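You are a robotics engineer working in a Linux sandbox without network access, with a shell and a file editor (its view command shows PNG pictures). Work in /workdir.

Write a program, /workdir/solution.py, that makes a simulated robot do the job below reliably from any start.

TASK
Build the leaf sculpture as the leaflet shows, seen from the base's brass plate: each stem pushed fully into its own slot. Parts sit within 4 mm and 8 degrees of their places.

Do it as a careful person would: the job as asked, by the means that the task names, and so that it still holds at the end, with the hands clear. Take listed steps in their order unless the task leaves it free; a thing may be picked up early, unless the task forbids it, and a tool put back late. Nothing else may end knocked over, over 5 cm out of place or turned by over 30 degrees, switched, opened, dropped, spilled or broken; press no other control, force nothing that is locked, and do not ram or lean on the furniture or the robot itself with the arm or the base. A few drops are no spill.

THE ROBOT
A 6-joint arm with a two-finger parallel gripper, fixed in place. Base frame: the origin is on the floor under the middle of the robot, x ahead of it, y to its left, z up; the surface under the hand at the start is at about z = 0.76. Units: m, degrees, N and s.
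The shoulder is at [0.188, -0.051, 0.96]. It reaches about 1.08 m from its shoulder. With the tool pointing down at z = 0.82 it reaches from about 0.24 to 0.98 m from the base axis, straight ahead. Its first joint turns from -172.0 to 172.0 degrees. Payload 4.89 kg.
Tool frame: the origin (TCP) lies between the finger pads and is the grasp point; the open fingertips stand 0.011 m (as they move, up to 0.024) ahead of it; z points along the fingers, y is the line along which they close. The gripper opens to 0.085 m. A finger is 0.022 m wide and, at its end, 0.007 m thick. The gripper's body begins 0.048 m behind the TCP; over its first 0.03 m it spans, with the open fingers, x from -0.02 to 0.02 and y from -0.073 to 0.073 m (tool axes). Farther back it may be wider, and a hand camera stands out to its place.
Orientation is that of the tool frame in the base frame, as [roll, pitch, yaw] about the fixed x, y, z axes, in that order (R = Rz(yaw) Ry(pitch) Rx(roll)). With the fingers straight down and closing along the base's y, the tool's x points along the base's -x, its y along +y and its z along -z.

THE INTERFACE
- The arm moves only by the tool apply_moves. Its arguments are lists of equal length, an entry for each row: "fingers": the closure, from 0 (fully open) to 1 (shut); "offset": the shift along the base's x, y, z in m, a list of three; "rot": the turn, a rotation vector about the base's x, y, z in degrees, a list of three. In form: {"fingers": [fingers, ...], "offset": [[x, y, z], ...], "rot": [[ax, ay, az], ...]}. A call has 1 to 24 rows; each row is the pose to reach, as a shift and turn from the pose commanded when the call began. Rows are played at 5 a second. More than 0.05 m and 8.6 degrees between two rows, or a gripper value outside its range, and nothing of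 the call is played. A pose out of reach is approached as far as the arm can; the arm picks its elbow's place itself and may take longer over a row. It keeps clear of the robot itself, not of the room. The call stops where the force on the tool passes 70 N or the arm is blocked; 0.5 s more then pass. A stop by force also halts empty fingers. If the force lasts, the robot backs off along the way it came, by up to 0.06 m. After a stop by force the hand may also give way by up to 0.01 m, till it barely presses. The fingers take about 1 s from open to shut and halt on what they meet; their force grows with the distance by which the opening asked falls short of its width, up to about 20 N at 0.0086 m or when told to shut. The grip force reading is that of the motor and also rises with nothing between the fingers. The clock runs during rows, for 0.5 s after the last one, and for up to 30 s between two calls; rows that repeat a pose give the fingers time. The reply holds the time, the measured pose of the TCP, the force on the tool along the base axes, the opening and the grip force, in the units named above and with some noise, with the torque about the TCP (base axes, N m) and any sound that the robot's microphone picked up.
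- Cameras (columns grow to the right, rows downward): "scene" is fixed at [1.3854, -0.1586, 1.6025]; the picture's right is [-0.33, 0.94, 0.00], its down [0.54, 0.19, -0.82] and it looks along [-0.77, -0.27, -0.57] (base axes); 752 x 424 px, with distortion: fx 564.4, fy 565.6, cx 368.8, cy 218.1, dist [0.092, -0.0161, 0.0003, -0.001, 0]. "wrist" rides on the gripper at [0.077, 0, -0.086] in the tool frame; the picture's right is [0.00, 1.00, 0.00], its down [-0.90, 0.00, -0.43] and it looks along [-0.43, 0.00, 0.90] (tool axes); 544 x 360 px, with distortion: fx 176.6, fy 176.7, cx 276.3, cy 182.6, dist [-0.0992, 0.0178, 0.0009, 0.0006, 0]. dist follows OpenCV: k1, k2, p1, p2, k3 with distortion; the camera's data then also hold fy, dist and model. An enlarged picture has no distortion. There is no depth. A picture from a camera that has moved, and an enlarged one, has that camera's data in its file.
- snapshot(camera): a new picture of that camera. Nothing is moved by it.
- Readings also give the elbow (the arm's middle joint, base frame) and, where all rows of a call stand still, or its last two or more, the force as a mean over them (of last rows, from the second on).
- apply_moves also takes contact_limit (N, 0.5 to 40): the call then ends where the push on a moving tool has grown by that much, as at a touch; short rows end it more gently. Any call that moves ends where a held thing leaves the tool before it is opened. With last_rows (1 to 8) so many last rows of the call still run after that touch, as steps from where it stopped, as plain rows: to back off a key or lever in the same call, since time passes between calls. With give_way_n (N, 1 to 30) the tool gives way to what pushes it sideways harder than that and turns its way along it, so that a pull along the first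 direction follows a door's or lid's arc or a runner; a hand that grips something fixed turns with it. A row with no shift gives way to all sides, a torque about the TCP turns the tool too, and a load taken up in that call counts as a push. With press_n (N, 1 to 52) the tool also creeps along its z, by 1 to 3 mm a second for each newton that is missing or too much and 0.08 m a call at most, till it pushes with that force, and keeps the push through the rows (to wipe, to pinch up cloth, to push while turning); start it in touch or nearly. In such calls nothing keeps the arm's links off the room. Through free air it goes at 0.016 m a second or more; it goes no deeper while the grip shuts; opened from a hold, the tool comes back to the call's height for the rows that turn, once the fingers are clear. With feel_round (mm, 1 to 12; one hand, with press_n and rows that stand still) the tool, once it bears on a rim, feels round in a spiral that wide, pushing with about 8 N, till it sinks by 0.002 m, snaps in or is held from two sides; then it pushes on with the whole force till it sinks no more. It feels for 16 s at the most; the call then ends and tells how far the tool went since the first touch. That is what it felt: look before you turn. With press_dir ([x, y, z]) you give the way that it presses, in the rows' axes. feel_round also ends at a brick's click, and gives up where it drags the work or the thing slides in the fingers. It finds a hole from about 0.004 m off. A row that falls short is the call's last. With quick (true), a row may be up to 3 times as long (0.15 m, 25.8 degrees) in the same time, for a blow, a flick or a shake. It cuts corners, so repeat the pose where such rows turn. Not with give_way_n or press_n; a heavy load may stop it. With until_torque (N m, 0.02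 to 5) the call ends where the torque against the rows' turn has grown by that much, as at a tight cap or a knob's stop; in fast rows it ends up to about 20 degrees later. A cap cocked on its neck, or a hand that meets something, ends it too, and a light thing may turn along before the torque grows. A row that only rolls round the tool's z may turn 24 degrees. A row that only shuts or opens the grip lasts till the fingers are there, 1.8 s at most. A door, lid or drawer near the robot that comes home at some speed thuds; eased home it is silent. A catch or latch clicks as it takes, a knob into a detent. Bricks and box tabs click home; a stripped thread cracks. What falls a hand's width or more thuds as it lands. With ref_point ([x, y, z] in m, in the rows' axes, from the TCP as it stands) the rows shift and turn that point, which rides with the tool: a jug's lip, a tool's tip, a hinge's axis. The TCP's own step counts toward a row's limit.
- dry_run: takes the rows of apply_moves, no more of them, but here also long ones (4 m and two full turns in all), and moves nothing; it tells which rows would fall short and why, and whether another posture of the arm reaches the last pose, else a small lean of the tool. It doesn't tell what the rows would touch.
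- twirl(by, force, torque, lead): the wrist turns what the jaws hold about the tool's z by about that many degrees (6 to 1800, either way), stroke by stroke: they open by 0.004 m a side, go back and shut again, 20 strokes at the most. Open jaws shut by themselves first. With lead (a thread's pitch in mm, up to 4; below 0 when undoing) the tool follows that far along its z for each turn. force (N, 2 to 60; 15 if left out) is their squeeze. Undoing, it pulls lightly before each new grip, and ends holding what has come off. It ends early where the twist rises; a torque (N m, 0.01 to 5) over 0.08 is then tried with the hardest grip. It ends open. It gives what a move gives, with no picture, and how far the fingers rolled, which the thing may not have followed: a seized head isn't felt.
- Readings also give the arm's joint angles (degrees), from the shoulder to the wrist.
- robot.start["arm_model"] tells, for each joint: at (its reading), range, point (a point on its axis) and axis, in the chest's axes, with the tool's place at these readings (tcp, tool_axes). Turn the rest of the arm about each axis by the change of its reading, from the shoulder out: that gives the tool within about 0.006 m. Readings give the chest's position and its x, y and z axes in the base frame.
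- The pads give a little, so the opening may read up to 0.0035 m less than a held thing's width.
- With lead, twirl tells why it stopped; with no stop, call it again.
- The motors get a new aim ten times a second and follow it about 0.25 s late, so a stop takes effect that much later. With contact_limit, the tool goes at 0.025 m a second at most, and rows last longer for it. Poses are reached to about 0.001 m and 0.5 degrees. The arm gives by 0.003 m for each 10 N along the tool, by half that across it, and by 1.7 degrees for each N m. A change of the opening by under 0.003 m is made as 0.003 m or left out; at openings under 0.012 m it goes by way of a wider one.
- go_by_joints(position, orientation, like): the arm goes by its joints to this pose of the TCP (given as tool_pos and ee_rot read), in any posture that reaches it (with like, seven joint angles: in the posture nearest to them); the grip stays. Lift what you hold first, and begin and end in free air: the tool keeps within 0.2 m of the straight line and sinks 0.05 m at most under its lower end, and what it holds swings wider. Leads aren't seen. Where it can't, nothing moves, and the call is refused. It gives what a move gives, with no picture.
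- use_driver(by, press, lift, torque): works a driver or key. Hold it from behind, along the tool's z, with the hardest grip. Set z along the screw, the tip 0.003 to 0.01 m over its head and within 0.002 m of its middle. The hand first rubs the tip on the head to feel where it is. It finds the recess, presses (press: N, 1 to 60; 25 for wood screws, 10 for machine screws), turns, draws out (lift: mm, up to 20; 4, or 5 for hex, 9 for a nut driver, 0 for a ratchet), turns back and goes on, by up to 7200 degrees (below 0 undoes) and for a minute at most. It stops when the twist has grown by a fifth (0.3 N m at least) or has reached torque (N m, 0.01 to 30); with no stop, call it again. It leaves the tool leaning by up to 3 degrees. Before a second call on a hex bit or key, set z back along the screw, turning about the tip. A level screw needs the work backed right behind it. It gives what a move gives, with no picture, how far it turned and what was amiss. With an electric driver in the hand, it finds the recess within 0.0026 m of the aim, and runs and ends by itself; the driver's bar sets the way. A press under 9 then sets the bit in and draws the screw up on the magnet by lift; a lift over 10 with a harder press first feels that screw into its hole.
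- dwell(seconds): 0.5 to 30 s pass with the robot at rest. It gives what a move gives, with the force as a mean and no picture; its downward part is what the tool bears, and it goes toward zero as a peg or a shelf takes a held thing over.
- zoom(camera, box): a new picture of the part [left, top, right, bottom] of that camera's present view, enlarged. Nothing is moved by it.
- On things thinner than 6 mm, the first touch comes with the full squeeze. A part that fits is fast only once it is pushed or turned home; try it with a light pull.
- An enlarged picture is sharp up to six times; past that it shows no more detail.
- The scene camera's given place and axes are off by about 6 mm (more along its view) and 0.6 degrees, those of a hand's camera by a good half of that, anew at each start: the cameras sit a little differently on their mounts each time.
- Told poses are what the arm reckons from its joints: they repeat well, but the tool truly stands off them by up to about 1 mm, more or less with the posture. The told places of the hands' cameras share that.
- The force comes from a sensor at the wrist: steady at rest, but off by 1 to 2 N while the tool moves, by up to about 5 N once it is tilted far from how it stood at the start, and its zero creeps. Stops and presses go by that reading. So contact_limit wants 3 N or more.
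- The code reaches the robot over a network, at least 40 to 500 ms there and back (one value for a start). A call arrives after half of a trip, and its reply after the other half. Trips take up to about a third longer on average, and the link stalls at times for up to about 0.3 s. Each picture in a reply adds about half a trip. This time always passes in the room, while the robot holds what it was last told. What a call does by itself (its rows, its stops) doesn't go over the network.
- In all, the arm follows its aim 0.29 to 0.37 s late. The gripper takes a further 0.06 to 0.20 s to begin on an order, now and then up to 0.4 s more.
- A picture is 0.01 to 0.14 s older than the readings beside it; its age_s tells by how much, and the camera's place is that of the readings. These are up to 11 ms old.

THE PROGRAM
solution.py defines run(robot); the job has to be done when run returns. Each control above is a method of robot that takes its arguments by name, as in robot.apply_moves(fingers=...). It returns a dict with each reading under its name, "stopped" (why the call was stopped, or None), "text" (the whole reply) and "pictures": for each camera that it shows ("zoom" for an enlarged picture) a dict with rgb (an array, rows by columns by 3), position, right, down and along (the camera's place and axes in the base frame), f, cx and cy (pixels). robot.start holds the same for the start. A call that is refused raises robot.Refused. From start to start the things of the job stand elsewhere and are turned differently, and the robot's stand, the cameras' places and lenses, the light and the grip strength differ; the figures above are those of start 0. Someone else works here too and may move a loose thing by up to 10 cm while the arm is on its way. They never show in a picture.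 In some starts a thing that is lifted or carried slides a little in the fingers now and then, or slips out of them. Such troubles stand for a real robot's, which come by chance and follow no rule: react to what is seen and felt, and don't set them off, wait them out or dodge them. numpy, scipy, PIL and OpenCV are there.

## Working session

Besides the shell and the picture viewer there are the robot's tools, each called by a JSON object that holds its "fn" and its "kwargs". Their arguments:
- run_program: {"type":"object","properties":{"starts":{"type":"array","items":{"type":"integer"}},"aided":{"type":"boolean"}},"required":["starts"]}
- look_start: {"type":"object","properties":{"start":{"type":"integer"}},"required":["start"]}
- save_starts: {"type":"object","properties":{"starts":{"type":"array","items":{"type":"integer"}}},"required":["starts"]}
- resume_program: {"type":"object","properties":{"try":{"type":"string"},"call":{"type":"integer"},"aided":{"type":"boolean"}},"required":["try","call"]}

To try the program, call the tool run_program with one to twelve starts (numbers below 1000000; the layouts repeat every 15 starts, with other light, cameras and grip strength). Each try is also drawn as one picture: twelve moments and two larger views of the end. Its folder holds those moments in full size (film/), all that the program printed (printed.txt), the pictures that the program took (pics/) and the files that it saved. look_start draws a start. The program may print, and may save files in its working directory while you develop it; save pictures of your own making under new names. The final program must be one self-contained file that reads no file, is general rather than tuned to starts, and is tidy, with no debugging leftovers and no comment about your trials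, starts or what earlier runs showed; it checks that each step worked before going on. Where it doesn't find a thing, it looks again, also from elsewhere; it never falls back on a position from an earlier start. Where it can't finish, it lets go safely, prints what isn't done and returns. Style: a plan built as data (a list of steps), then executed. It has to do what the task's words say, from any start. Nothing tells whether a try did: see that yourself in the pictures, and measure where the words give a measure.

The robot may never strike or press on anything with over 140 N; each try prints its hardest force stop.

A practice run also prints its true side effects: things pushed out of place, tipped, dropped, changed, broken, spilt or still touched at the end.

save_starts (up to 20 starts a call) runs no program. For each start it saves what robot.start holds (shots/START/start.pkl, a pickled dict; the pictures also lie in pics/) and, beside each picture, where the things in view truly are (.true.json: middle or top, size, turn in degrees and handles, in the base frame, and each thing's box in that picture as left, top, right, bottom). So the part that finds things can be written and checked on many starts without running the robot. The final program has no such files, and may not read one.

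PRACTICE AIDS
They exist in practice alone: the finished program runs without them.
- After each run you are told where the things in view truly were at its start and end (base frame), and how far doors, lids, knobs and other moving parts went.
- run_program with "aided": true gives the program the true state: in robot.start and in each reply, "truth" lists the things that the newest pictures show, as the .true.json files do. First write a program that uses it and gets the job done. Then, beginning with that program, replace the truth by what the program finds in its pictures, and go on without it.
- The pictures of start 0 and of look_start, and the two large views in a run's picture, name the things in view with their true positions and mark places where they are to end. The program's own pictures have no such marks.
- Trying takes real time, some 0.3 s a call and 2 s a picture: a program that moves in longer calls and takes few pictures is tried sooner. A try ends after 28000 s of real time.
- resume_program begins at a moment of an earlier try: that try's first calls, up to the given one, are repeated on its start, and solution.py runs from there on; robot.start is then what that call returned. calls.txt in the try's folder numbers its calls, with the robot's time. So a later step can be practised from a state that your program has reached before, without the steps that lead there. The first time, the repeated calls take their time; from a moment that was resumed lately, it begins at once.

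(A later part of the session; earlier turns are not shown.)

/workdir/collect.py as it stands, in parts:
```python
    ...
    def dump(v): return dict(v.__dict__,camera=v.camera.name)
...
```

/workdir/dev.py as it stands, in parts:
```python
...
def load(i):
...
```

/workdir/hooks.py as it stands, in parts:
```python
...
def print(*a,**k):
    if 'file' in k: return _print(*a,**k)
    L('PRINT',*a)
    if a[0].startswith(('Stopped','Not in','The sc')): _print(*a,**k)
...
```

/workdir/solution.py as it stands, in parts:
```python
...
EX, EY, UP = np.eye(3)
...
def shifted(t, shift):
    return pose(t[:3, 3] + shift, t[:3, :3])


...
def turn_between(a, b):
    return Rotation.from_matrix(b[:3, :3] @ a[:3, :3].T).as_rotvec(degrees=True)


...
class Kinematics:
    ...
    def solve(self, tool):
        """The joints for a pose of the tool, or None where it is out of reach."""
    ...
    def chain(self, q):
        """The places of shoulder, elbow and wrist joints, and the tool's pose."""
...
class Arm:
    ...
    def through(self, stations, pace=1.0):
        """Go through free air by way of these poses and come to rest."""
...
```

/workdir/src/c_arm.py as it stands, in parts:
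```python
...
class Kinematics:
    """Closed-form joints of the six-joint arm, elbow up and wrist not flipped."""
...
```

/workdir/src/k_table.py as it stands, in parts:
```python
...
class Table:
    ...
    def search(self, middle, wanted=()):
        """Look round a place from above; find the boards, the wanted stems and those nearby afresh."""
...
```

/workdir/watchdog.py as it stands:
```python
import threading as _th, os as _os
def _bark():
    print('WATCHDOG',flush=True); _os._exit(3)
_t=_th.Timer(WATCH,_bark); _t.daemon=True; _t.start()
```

```bash
cd /workdir; cut -c1-190 runs/017_start69/log.txt | sed -n 1,90p
```

```text
   0    0.0 SURVEY
   5    1.2    match 8.2
   5    1.2    match 7.3
  93   73.5    match 8.9
  93   73.5    match 8.6
  93   73.5 base err[-0.4, 0.9] yaw -162.6/-163.0 block err[-0.3, 0.6] yaw -180.0/-180.0 cpu 30 rss 543
  93   73.5       short gold q0.62 err[-0.5, 0.1, 0.2] tilt 101/100 
  93   73.5       short green q0.84 err[-0.3, 0.7, -0.1] tilt 93/93 
  93   73.5       short black q0.74 err[-0.0, 0.3, 0.1] tilt 79/79 
  93   73.5       medium gold q0.74 err[0.1, 0.4, -0.4] tilt 92/92 
  93   73.5       medium green q0.88 err[-0.2, 0.2, 0.2] tilt 90/90 
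  93   73.5       medium black q0.52 err[-0.1, 1.0, 0.1] tilt 0/0 
  93   73.5       tall gold q0.62 err[-0.1, 0.4, -0.9] tilt 91/92 
  93   73.5       tall green q0.86 err[-0.3, 0.7, -0.7] tilt 91/92 
  93   73.5       tall black q0.74 err[-0.1, 0.8, -0.5] tilt 91/92 
  93   73.5 MOVE short gold ('collar', 0, 2, -25, 1)  m 0.004 -> lay [0.346, -0.586, 0.768] cpu 2.8
  97  110.5    fit short gold rest True q0.68 n1 views [0.45, 0.71] foot [-0.4, -0.3, -0.3] rot [0.4, -0.1, 1.1] err[-0.0, 0.4, 0.8] tilt 100/100
  99  116.4    feel False short of far [0.1, -0.3, 0.7] low z 13.5 F [-0.4, -0.5, 0.5]
 100  118.1    grip 0.0 -> 0.018 26.5
 103  120.0    fit short gold held True q0.57 n1 views [0.39, 0.55] foot [-0.4, 0.2, 1.3] rot [0.1, 1.2, 8.3] err[0.7, 0.3, 0.1] tilt 100/100
 105  129.2    stop stopped in row 11: the force on the tool changed by as much as was asked; t F [0.8, -0.1, -0.3] w 0.018
 105  129.2    feel True short of far [0.2, -0.2, 2.5] low z 1.8 F [0.8, -0.1, -0.3]
 107  131.9    grip 0.03 -> 0.0304 0.1
 110  134.0    fit short gold rest True q0.67 n1 views [0.59, 0.58] foot [-0.1, -0.5, 1.0] rot [0.0, -0.1, -0.5] err[0.6, 1.1, 0.2] tilt 93/93
 110  134.0 MOVE short gold ('shank', 1, 2, 45, 1)  m 0.004 -> SLOT [0.321, -0.464, 0.776] cpu 0.2
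 113  138.5    fit short gold rest True q0.66 n1 views [0.63, 0.27] foot [0.3, -0.8, 0.3] rot [-0.5, -0.2, -1.4] err[0.8, 1.2, 0.6] tilt 94/93
 115  144.2    feel False short of far [0.5, 0.9, 0.2] low z 1.2 F [-1.3, -1.1, 0.8]
 116  145.9    grip 0.0 -> 0.0059 25.6
 119  148.0    fit short gold held True q0.39 n35 views [0.29, 0.27] foot [0.3, -0.2, -0.4] rot [-0.0, -0.1, -0.5] err[0.2, 0.7, 0.6] tilt 94/93
 123  155.0    reg 0.95 moved [0.2, -0.1] views [[-0.2, 0.4, -0.4], [0.1, -0.3, 0.0]] err[-0.3, 0.9] yaw -162.6/-163.0
 123  155.0    fit short gold held True q0.47 n35 views [0.31, 0.45] foot [-0.1, 0.9, -0.3] rot [0.3, 0.5, 1.0] err[-0.6, 0.1, 0.1] tilt 0/0
 127  159.0    reg 0.91 moved [-0.3, -0.1] views [[-0.0, 0.5, -0.7], [0.1, -0.4, 0.1]] err[-0.6, 0.8] yaw -162.6/-163.0
 127  159.0    fit short gold held True q0.48 n35 views [0.32, 0.47] foot [0.2, 0.3, 0.2] rot [0.2, -0.2, 2.4] err[-0.2, 0.3, 0.6] tilt 0/0
 129  165.3    feel False short of far [0.5, -0.3, 0.3] low z 48.9 F [-2.0, -0.5, 1.1]
 130  168.4    stop stopped in row 12: the force on the tool changed by as much as was asked; t F [-2.1, -0.2, 2.4] w 0.0059
 130  168.4    feel True short of far [0.6, 0.4, 6.2] low z 36.0 F [-2.1, -0.2, 2.4]
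 132  168.4    reg 0.79 moved [-0.0, 0.1] views [[-0.0, 0.2, -0.9], [0.1, -0.3, 0.1]] err[-0.6, 0.9] yaw -162.5/-163.0
 132  168.4    fit short gold held True q0.40 n35 views [0.17, 0.4] foot [0.5, -0.9, 0.2] rot [-1.4, -0.1, 1.8] err[-0.2, 0.2, 0.3] tilt 0/0
 133  172.1    grip 0.018 -> 0.018 0.0
 136  174.2    fit short gold rest True q0.74 n1 views [0.61, 0.69] foot [-0.8, -0.3, 0.7] rot [-0.4, 0.1, 2.0] err[0.1, 0.4, 0.2] tilt 0/0
 136  174.2 MOVE short black ('leaf', 3, 3, 45, 1)  m 0.004 -> SLOT [0.168, -0.512, 0.776] cpu 0.2
 140  183.3    fit short black rest True q0.72 n1 views [0.7, 0.63] foot [-0.1, -0.1, 0.1] rot [0.2, -0.1, 1.4] err[-0.3, 0.4, -0.2] tilt 80/79
 142  189.2    feel False short of far [0.2, 0.8, -0.3] low z 10.2 F [-1.7, 0.2, 1.2]
 143  190.8    grip 0.0 -> 0.004 23.5
 146  192.7    fit short black held True q0.80 n1 views [0.62, 0.72] foot [-0.0, -0.2, 0.0] rot [0.2, 0.2, 1.5] err[-0.4, 0.3, -0.1] tilt 79/79
 152  200.7    reg 0.95 moved [0.4, 0.2] views [[-0.3, 0.2, 0.1], [0.1, -0.3, -0.1]] err[-0.2, 1.0] yaw -162.6/-163.0
 152  200.7    fit short black held True q0.65 n1 views [0.41, 0.7] foot [-1.0, 0.2, -0.0] rot [-0.0, 0.1, -0.8] err[0.4, 1.0, 0.4] tilt 0/0
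 157  203.7    reg 0.95 moved [0.1, 0.1] views [[-0.2, 0.2, -0.0], [0.2, -0.2, -0.2]] err[-0.1, 1.1] yaw -162.6/-163.0
 157  203.7    fit short black held True q0.66 n1 views [0.42, 0.7] foot [0.1, 0.1, 0.1] rot [0.2, -0.3, 0.2] err[0.5, 1.0, 0.5] tilt 0/0
 159  207.6    feel False short of far [0.2, -0.2, 117.1] low z 200.0 F [-1.0, -0.2, -1.0]
 161  210.4    feel False short of far [0.2, -0.2, 136.1] low z 200.0 F [-0.7, -0.6, -1.1]
 165  210.4    reg 0.95 moved [-0.0, 0.0] views [[-0.2, 0.2, -0.1], [0.2, -0.2, -0.1]] err[-0.1, 1.1] yaw -162.6/-163.0
 165  210.4    fit short black held True q0.66 n1 views [0.42, 0.68] foot [0.1, -0.1, 0.0] rot [-0.0, -0.3, -0.4] err[0.6, 1.2, 0.5] tilt 0/0
 171  214.6    reg 0.95 moved [0.1, -0.1] views [[-0.2, 0.3, 0.1], [0.2, -0.3, -0.1]] err[-0.0, 1.0] yaw -162.6/-163.0
 171  214.6    fit short black held True q0.65 n1 views [0.41, 0.69] foot [-0.4, -0.2, 0.1] rot [-0.1, -0.1, 0.4] err[1.1, 1.2, 0.3] tilt 1/0
 173  218.7    feel False short of far [1.1, -0.0, 116.9] low z 199.6 F [-0.5, -0.5, -1.5]
 175  221.3    feel False short of far [1.1, -0.0, 135.9] low z 199.6 F [-0.3, -0.7, -1.5]
 179  221.3    reg 0.95 moved [0.1, 0.1] views [[-0.1, 0.2, -0.1], [0.1, -0.2, -0.1]] err[0.1, 1.2] yaw -162.6/-163.0
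 179  221.3    fit short black held True q0.62 n1 views [0.42, 0.66] foot [0.4, -0.1, 0.1] rot [0.0, -0.3, -0.0] err[1.1, 1.3, 1.3] tilt 1/0
 185  225.5    reg 0.95 moved [-0.1, 0.0] views [[-0.2, 0.1, -0.0], [0.2, -0.1, -0.2]] err[0.0, 1.2] yaw -162.6/-163.0
 185  225.5    fit short black held True q0.65 n1 views [0.44, 0.67] foot [-0.2, 0.1, -0.2] rot [0.1, -0.3, -0.1] err[1.7, 1.6, 0.7] tilt 1/0
 187  229.5    feel False short of far [1.2, 1.9, 118.6] low z 201.2 F [-0.6, -0.1, -1.1]
 189  232.3    feel False short of far [1.2, 1.9, 137.6] low z 201.2 F [-0.7, -0.2, -1.1]
 193  232.3    reg 0.95 moved [0.0, -0.1] views [[-0.1, 0.2, -0.0], [0.1, -0.2, -0.1]] err[0.1, 1.2] yaw -162.6/-163.0
 193  232.3    fit short black held True q0.71 n1 views [0.48, 0.71] foot [-0.1, -0.1, -0.0] rot [-0.2, -0.1, 0.8] err[1.9, 1.7, 0.7] tilt 1/0
 199  236.5    reg 0.95 moved [-0.1, 0.1] views [[-0.1, 0.1, 0.1], [0.1, -0.1, -0.1]] err[-0.0, 1.2] yaw -162.6/-163.0
 199  236.5    fit short black held True q0.67 n1 views [0.45, 0.69] foot [0.8, 0.3, -0.3] rot [0.2, -0.7, -0.8] err[2.1, 1.6, 0.6] tilt 2/0
 201  240.5    feel False short of far [1.8, -1.1, 119.5] low z 202.2 F [-0.8, -0.4, -1.4]
 203  243.4    feel False short of far [1.8, -1.1, 138.5] low z 202.2 F [-0.7, -0.2, -1.5]
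 207  243.4    reg 0.95 moved [-0.0, 0.0] views [[-0.1, 0.1, 0.1], [0.1, -0.1, -0.1]] err[-0.1, 1.2] yaw -162.6/-163.0
 207  243.4    fit short black held True q0.67 n1 views [0.46, 0.68] foot [-0.4, -0.1, 0.2] rot [0.0, -0.1, -0.2] err[2.3, 1.7, 0.5] tilt 2/0
 213  247.6    reg 0.95 moved [0.1, -0.2] views [[-0.1, 0.4, -0.1], [0.1, -0.3, -0.0]] err[0.0, 1.0] yaw -162.6/-163.0
 213  247.6    fit short black held True q0.66 n1 views [0.44, 0.68] foot [0.0, 0.2, 0.1] rot [-0.0, -0.4, 0.6] err[2.9, 1.6, 0.4] tilt 2/0
 216  252.7    feel False short of far [4.0, 1.1, 121.2] low z 203.5 F [-1.1, -0.5, -1.6]
 218  255.5    feel False short of far [4.0, 1.1, 140.2] low z 203.5 F [-0.7, -0.6, -1.4]
 222  255.5    reg 0.95 moved [0.1, 0.1] views [[-0.1, 0.2, -0.0], [0.1, -0.2, -0.1]] err[0.1, 1.1] yaw -162.6/-163.0
 222  255.5    fit short black held True q0.64 n1 views [0.43, 0.67] foot [0.1, -0.3, 0.2] rot [-0.3, -0.4, -0.3] err[3.1, 1.7, 0.1] tilt 3/0
 228  259.7    reg 0.95 moved [-0.1, 0.0] views [[-0.1, 0.2, -0.2], [0.2, -0.2, -0.1]] err[0.0, 1.1] yaw -162.6/-163.0
 228  259.7    fit short black held True q0.68 n1 views [0.46, 0.68] foot [0.1, 0.1, -0.2] rot [0.3, -0.2, -0.1] err[2.3, 1.8, 0.8] tilt 3/0
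 231  264.8    feel False short of far [1.8, 0.6, 124.4] low z 206.5 F [-0.8, -0.7, -1.6]
 233  267.5    feel False short of far [1.6, 0.5, 142.3] low z 205.4 F [-0.9, -0.6, -1.3]
 237  267.5    reg 0.95 moved [-0.0, 0.0] views [[-0.2, 0.2, -0.0], [0.2, -0.2, -0.1]] err[-0.0, 1.1] yaw -162.6/-163.0
 237  267.5    fit short black held True q0.61 n1 views [0.37, 0.66] foot [-0.1, -0.1, -0.2] rot [-0.1, -0.3, 0.0] err[2.4, 1.8, 0.6] tilt 3/0
 238  270.5 PRINT short black stem: the stem would not go into its hole
 243  271.6    reg 0.95 moved [0.1, 0.1] views [[-0.2, 0.1, -0.2], [0.2, -0.2, -0.2]] err[0.1, 1.2] yaw -162.6/-163.0
 243  271.6    fit short black held True q0.62 n1 views [0.36, 0.68] foot [-0.4, -0.1, 0.1] rot [-0.2, 0.5, -0.0] err[3.3, 1.8, -0.0] tilt 2/0
 248  274.6    reg 0.95 moved [0.1, -0.0] views [[-0.1, 0.2, -0.1], [0.1, -0.2, -0.1]] err[0.2, 1.2] yaw -162.6/-163.0
 248  274.6    fit short black held True q0.63 n1 views [0.37, 0.69] foot [0.1, 0.0, 0.2] rot [-0.0, 0.3, 0.2] err[3.0, 1.6, 0.2] tilt 2/0
 251  279.8    feel False short of far [1.8, 0.0, 130.2] low z 212.5 F [-0.8, -0.8, -1.9]
 253  282.4    feel False short of far [1.8, 0.0, 149.2] low z 212.5 F [-1.0, -0.7, -1.6]
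```

```bash
cd /workdir; cat mj.py; ls runs/017_start69/*.jpg | head -12; python3 mj.py 017_start69 1400 1 119 127
```

```text
import sys,cv2,numpy as np,glob
# mj.py rundir width cols call...
d=glob.glob(f'/workdir/runs/*{sys.argv[1]}')[-1]; w=int(sys.argv[2]); cols=int(sys.argv[3]); ims=[]
for c in sys.argv[4:]:
    for f in sorted(glob.glob(f'{d}/d{int(c):04d}_*.jpg')):
        i=cv2.imread(f); s=min(w/i.shape[1],w*.5/i.shape[0]); i=cv2.resize(i,None,fx=s,fy=s,interpolation=cv2.INTER_AREA); cv2.putText(i,c,(3,16),0,.6,(0,255,255),2); ims.append(i)
H=max(i.shape[0] for i in ims);W=max(i.shape[1] for i in ims)
M=np.zeros((-(-len(ims)//cols)*H,cols*W,3),np.uint8)
for k,i in enumerate(ims): M[k//cols*H:k//cols*H+i.shape[0],k%cols*W:k%cols*W+i.shape[1]]=i
cv2.imwrite('/workdir/v/a.png',M)
runs/017_start69/d0097_rest.jpg
runs/017_start69/d0103_held.jpg
runs/017_start69/d0110_rest.jpg
runs/017_start69/d0113_rest.jpg
runs/017_start69/d0119_held.jpg
runs/017_start69/d0123_held.jpg
runs/017_start69/d0127_held.jpg
runs/017_start69/d0132_held.jpg
runs/017_start69/d0136_rest.jpg
runs/017_start69/d0140_rest.jpg
runs/017_start69/d0146_held.jpg
runs/017_start69/d0152_held.jpg
```

View /workdir/v/a.png

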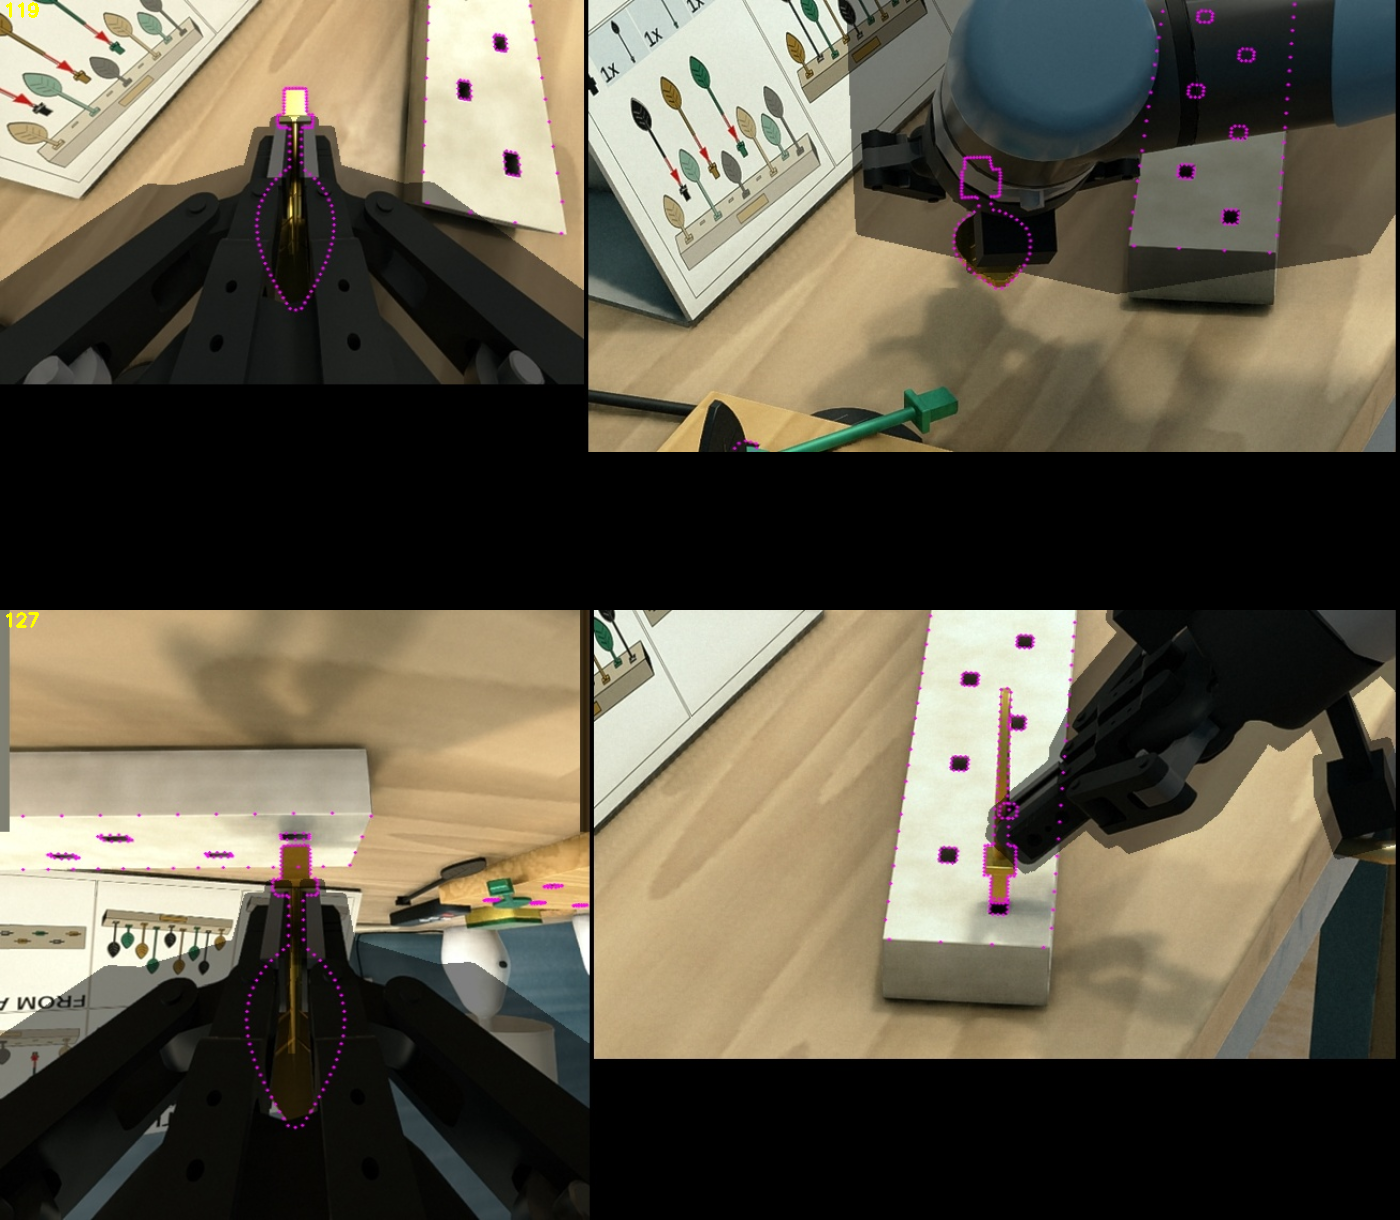

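```bash
cd /workdir; cat > probe.py <<'E'
import re,pickle
def run(robot):
    arm=Arm(robot); K=arm.kinematics; o=arm.pose; q0=K.solve(o)
    out=[]
    def first_fail(qs):
        rows=[K.chain(np.array(q,float))[1] for q in qs]
        r=robot.dry_run(fingers=[.5]*len(rows),offset=[(x[:3,3]-o[:3,3]).tolist() for x in rows],rot=[turn_between(o,x).tolist() for x in rows])
        m=re.search(r'\(row (\d+): ([^;)]*)',r['text'])
        return (int(m[1])-1,m[2]) if m else (None,r['text'][:60])
    arm.through([shifted(o,0.1*UP)]); q=K.solve(arm.pose)
    arm.through([K.chain(np.array([a,*q[1:]]))[1] for a in np.linspace(q[0],0,6)[1:]]); o=arm.pose; q0=K.solve(o)
    rng=np.random.default_rng(int(abs(robot.start['tool_pos'][0])*1e4))
    cases=[(q2,110,110,90,-1) for q2 in (0,20,40)]
    while len(cases)<45:
        c=(rng.uniform(-35,60),rng.uniform(75,135),rng.uniform(60,170),rng.uniform(45,135),rng.choice([-1,-1,1]))
        T=K.chain(np.array([0,c[0],c[1]-c[0],c[2],c[3],0]))[1]
        if 14<c[1]-c[0]<150 and .78<T[2,3]<1.3 and T[2,2]<-.3 and np.hypot(T[0,3]-.06,T[1,3])>.3: cases.append(c)
    for q2,f,q4,q5,sign in cases:
        low,high,why=0,165,None
        try:
          for it in range(2):
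            sw=np.linspace(low,high,16); pre=list(np.linspace(0,low,7)[:-1]) if it else []
            k,w=first_fail([[sign*a,q2,f-q2,q4,q5,q0[5]] for a in pre+list(sw)])
            if k is None: break
            k-=len(pre); why=w
            if k<=0: high=low; break
            low,high=sw[k-1],sw[k]
        except robot.Refused as e: why='REF '+str(e)
        out.append((q2,f-q2,q4,q5,sign*low,sign*high,why))
    pickle.dump((K.__dict__,out),open('probe.pkl','wb'))
    print([round(x[4],1) for x in out[:3]])
E
(echo "WATCH=600"; cat watchdog.py src/[a-c]*.py probe.py) > solution.py; python3 -m py_compile solution.py
```

```text
(no output)
```

{"fn": "run_program", "kwargs": {"starts": [3,4,12], "aided": true}}

```text
start 3: the program ran to its end; ended at 26 s after 92 calls; force stops 0; side effects: none; picture: runs/020_start3/film.png
truly, at the start (base frame, m): sculpture base middle [0.397, 0.174, 0.776], turned -59.0 degrees; short gold leaf stem middle [0.382, 0.65, 0.818], turned -93.0 degrees; short green leaf stem middle [0.313, 0.79, 0.765], turned -169.0 degrees; short black leaf stem middle [0.502, 0.478, 0.765], turned -13.0 degrees; medium gold leaf stem middle [0.382, 0.585, 0.84], turned -90.0 degrees; medium green leaf stem middle [0.488, 0.768, 0.765], turned 137.0 degrees; medium black leaf stem middle [0.426, 0.4, 0.765], turned 38.0 degrees; tall gold leaf stem middle [0.294, 0.469, 0.765], turned 77.0 degrees; tall green leaf stem middle [0.578, 0.634, 0.765], turned 120.0 degrees; tall black leaf stem middle [0.253, 0.583, 0.765], turned 173.0 degrees; leaf packing block middle [0.382, 0.585, 0.772], turned -90.0 degrees; remote power key middle [0.551, 0.573, 0.784], slid to -0.0 (shut 0.0, open 0.002); remote louder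 key middle [0.585, 0.571, 0.784], slid to -0.0 (shut 0.0, open 0.002)
truly, at the end (base frame, m): sculpture base middle [0.397, 0.174, 0.776], turned -59.0 degrees; short gold leaf stem middle [0.382, 0.65, 0.818], turned -93.0 degrees; short green leaf stem middle [0.313, 0.79, 0.765], turned -169.0 degrees; short black leaf stem middle [0.502, 0.478, 0.765], turned -13.0 degrees; medium gold leaf stem middle [0.382, 0.585, 0.84], turned -90.0 degrees; medium green leaf stem middle [0.488, 0.768, 0.765], turned 137.0 degrees; medium black leaf stem middle [0.426, 0.4, 0.765], turned 38.0 degrees; tall gold leaf stem middle [0.294, 0.469, 0.765], turned 77.0 degrees; tall green leaf stem middle [0.578, 0.634, 0.765], turned 120.0 degrees; tall black leaf stem middle [0.253, 0.583, 0.765], turned 173.0 degrees; sculpture leaflet middle [0.645, 0.307, 0.893], turned -90.0 degrees
truly, parts that move: remote power key slides from 0 (shut) to 2 (open) mm: -0 at the start, -0 to -0 on the way, -0 at the end; remote louder key slides from 0 (shut) to 2 (open) mm: -0 at the start, -0 to -0 on the way, -0 at the end
[np.float64(-114.4), np.float64(-108.5), np.float64(-115.9)]

start 4: the program ran to its end; ended at 25 s after 93 calls; force stops 0; side effects: none; picture: runs/020_start4/film.png
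truly, at the start (base frame, m): sculpture base middle [0.269, -0.406, 0.776], turned 174.0 degrees; short gold leaf stem middle [0.588, -0.312, 0.765], turned -100.0 degrees; short green leaf stem middle [0.847, -0.4, 0.765], turned 93.0 degrees; short black leaf stem middle [0.599, -0.427, 0.787], turned 89.0 degrees; medium gold leaf stem middle [0.685, -0.432, 0.84], turned 174.0 degrees; medium green leaf stem middle [0.833, -0.602, 0.765], turned 15.0 degrees; medium black leaf stem middle [0.737, -0.659, 0.765], turned 165.0 degrees; tall gold leaf stem middle [0.521, -0.553, 0.765], turned -84.0 degrees; tall green leaf stem middle [0.699, -0.381, 0.787], turned -156.0 degrees; tall black leaf stem middle [0.895, -0.462, 0.774], turned -178.0 degrees; teaspoon middle [-0.04, -0.64, 0.767], turned 80.0 degrees; mug middle [-0.16, -0.65, 0.807], turned 150.0 degrees; right table drawer middle [0.0, -0.46, 0.65], slid to 0.0 (shut 0.0, open 0.33)
truly, at the end (base frame, m): sculpture base middle [0.269, -0.406, 0.776], turned 174.0 degrees; short gold leaf stem middle [0.588, -0.312, 0.765], turned -100.0 degrees; short green leaf stem middle [0.847, -0.4, 0.765], turned 93.0 degrees; short black leaf stem middle [0.599, -0.427, 0.787], turned 89.0 degrees; medium gold leaf stem middle [0.685, -0.432, 0.84], turned 174.0 degrees; medium green leaf stem middle [0.833, -0.602, 0.765], turned 15.0 degrees; medium black leaf stem middle [0.737, -0.659, 0.765], turned 165.0 degrees; tall gold leaf stem middle [0.521, -0.553, 0.765], turned -84.0 degrees; tall green leaf stem middle [0.699, -0.381, 0.787], turned -156.0 degrees; tall black leaf stem middle [0.895, -0.462, 0.774], turned -178.0 degrees
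truly, parts that move: right table drawer slides from 0 (shut) to 330 (open) mm: 0 at the start, 0 to 0 on the way, 0 at the end
[np.float64(-114.4), np.float64(-108.5), np.float64(-115.1)]

start 12: the program ran to its end; ended at 13 s after 93 calls; force stops 0; side effects: none; picture: runs/020_start12/film.png
truly, at the start (base frame, m): sculpture base middle [0.27, -0.572, 0.776], turned -154.0 degrees; short gold leaf stem middle [0.56, -0.408, 0.765], turned 109.0 degrees; short green leaf stem middle [0.754, -0.412, 0.765], turned 57.0 degrees; short black leaf stem middle [0.512, -0.513, 0.765], turned -175.0 degrees; medium gold leaf stem middle [0.669, -0.461, 0.787], turned -138.0 degrees; medium green leaf stem middle [0.467, -0.651, 0.765], turned -42.0 degrees; medium black leaf stem middle [0.817, -0.508, 0.774], turned 171.0 degrees; tall gold leaf stem middle [0.628, -0.649, 0.765], turned 88.0 degrees; tall green leaf stem middle [0.756, -0.599, 0.765], turned 4.0 degrees; tall black leaf stem middle [0.618, -0.701, 0.789], turned 81.0 degrees; sculpture leaflet middle [0.297, -0.803, 0.893], turned -180.0 degrees; leaf packing block middle [0.635, -0.532, 0.772], turned 180.0 degrees
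truly, at the end (base frame, m): sculpture base middle [0.27, -0.572, 0.776], turned -154.0 degrees; short gold leaf stem middle [0.56, -0.408, 0.765], turned 109.0 degrees; short green leaf stem middle [0.754, -0.412, 0.765], turned 57.0 degrees; short black leaf stem middle [0.512, -0.513, 0.765], turned -175.0 degrees; medium gold leaf stem middle [0.669, -0.461, 0.787], turned -138.0 degrees; medium green leaf stem middle [0.467, -0.651, 0.765], turned -42.0 degrees; medium black leaf stem middle [0.817, -0.508, 0.774], turned 171.0 degrees; tall gold leaf stem middle [0.628, -0.649, 0.765], turned 88.0 degrees; tall green leaf stem middle [0.756, -0.599, 0.765], turned 4.0 degrees; tall black leaf stem middle [0.618, -0.701, 0.789], turned 81.0 degrees
[np.float64(-114.4), np.float64(-108.5), np.float64(-115.9)]
```

```bash
cd /workdir; cat > t_mast.py <<'E'
exec(open('dev.py').read())
D=[]
for f in sorted(glob.glob('runs/020_*/probe.pkl')):
    kd,out=pickle.load(open(f,'rb')); K=Kinematics.__new__(Kinematics); K.__dict__.update(kd); D+=out
for x in sorted(D,key=lambda x:(np.sign(x[5]+x[4]),x[0])):
    print(' '.join('%.0f'%v for v in x[:4]),'| %.1f'%x[4], '' if x[6] and 'body' in x[6] else x[6] and x[6][:25],end=' ;; ')
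E
python3 t_mast.py
```

```text
-35 112 63 56 | -117.3  ;; -32 138 144 55 | -115.1  ;; -30 140 167 85 | -113.7  ;; -29 115 117 57 | -110.0  ;; -29 133 166 60 | -110.0  ;; -25 148 169 52 | -116.6  ;; -23 126 164 114 | -107.8  ;; -22 128 123 49 | -107.8  ;; -22 136 135 119 | -109.3  ;; -19 118 99 84 | -106.3  ;; -19 110 87 80 | -106.3  ;; -18 100 70 113 | -106.3  ;; -18 114 127 76 | -105.6  ;; -18 110 126 132 | -106.3  ;; -16 111 91 54 | -106.3  ;; -14 109 121 121 | -106.3  ;; -12 125 99 59 | -106.3  ;; -11 140 75 52 | -107.8  ;; -10 141 145 84 | -107.1  ;; -7 84 81 82 | -101.9  ;; -6 136 150 95 | -106.3  ;; -6 130 131 134 | -107.1  ;; -5 131 120 100 | -107.1  ;; -5 125 162 125 | -108.5  ;; -1 130 170 91 | -108.5  ;; -1 132 114 53 | -107.8  ;; 0 110 110 90 | -114.4  ;; 0 110 110 90 | -114.4  ;; 0 110 110 90 | -114.4  ;; 1 103 169 120 | -114.4  ;; 2 101 90 62 | -114.4  ;; 3 124 89 69 | -115.1  ;; 5 107 83 95 | -114.4  ;; 7 77 92 101 | -114.4  ;; 7 115 65 61 | -114.4  ;; 8 118 136 50 | -114.4  ;; 9 101 80 60 | -114.4  ;; 10 66 71 108 | -114.4  ;; 11 97 84 81 | -114.4  ;; 12 85 88 77 | -114.4  ;; 13 96 157 79 | -113.7  ;; 13 76 78 76 | -112.9  ;; 14 100 68 60 | -112.2  ;; 14 100 163 97 | -111.5  ;; 16 82 142 104 | -110.0  ;; 18 63 97 61 | -108.5  ;; 18 79 89 49 | -108.5  ;; 19 97 89 87 | -108.5  ;; 20 90 110 90 | -108.5  ;; 20 90 110 90 | -108.5  ;; 20 90 110 90 | -108.5  ;; 21 67 70 106 | -108.5  ;; 23 98 94 75 | -108.5  ;; 23 87 112 73 | -109.3  ;; 24 65 81 74 | -109.3  ;; 25 90 130 114 | -110.0  ;; 26 102 146 55 | -109.3  ;; 26 78 97 58 | -110.0  ;; 28 83 155 59 | -110.7  ;; 30 95 153 108 | -111.5  ;; 30 82 64 120 | -111.5  ;; 33 54 88 111 | -112.9  ;; 34 91 94 56 | -112.9  ;; 34 54 98 92 | -112.9  ;; 36 65 122 79 | -113.7  ;; 39 67 61 110 | -115.1  ;; 40 49 113 118 | -115.1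  ;; 40 82 111 133 | -115.9  ;; 40 70 110 90 | -115.9  ;; 40 70 110 90 | -115.9  ;; 40 70 110 90 | -115.1  ;; 41 41 104 91 | -115.9  ;; 41 90 151 63 | -116.6  ;; 42 87 80 104 | -117.3  ;; 42 63 110 117 | -116.6  ;; 42 53 155 107 | -117.3  ;; 44 90 153 122 | -118.8  ;; 44 70 128 127 | -118.8  ;; 45 67 106 50 | -119.5  ;; 46 47 145 106 | -121.0  ;; 48 64 92 71 | -124.7  ;; 49 45 99 110 | -126.1  ;; 50 32 138 48 | -127.6  ;; 50 34 75 114 | -129.8  ;; 51 78 65 84 | -143.0  ;; 52 63 115 63 | -143.0  ;; 53 49 152 112 | -143.0  ;; 53 38 158 48 | -143.0  ;; 54 48 140 94 | -143.0  ;; 54 31 94 60 | -143.0  ;; 57 48 78 60 | -149.6  ;; 58 53 110 90 | -149.6  ;; 59 47 122 52 | -149.6  ;; -31 124 157 91 | 30.1  ;; -29 140 118 96 | 30.8  ;; -25 130 90 51 | 31.5  ;; -19 122 126 134 | 38.9  ;; -19 110 79 78 | 41.1  ;; -18 94 78 60 | 44.0  ;; -15 130 105 83 | 72.6  ;; -14 108 134 54 | 76.3  ;; -5 95 86 101 | 103.4  ;; -2 93 64 128 | 99.0  ;; -2 83 61 133 | 110.7  ;; 4 81 92 66 | 121.7  ;; 4 119 135 120 | 122.5  ;; 8 107 113 74 | 123.2  ;; 10 97 120 130 | 123.9  ;; 11 109 150 88 | 124.7  ;; 12 113 91 85 | 124.7  ;; 13 78 105 69 | 125.4  ;; 13 104 64 86 | 125.4  ;; 13 86 81 78 | 125.4  ;; 13 93 80 58 | 125.4  ;; 16 84 110 107 | 125.4  ;; 17 61 106 92 | 125.4  ;; 18 80 98 74 | 125.4  ;; 20 80 107 121 | 125.4  ;; 21 108 155 132 | 125.4  ;; 22 98 163 125 | 125.4  ;; 26 58 108 69 | 125.4  ;; 29 67 70 66 | 124.7  ;; 30 88 167 55 | 124.7  ;; 30 70 118 122 | 124.7  ;; 35 58 98 61 | 124.7  ;; 36 94 168 94 | 124.7  ;; 36 82 101 102 | 124.7  ;; 40 90 130 54 | 123.9  ;; 41 41 92 130 | 123.9  ;; 42 86 155 49 | 123.9  ;; 42 80 157 68 | 123.9  ;; 47 85 87 132 | 123.9  ;; 50 65 62 91 | 123.9  ;; 57 37 100 110 | 123.2  ;; 57 34 108 63 | 123.2  ;; 
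```

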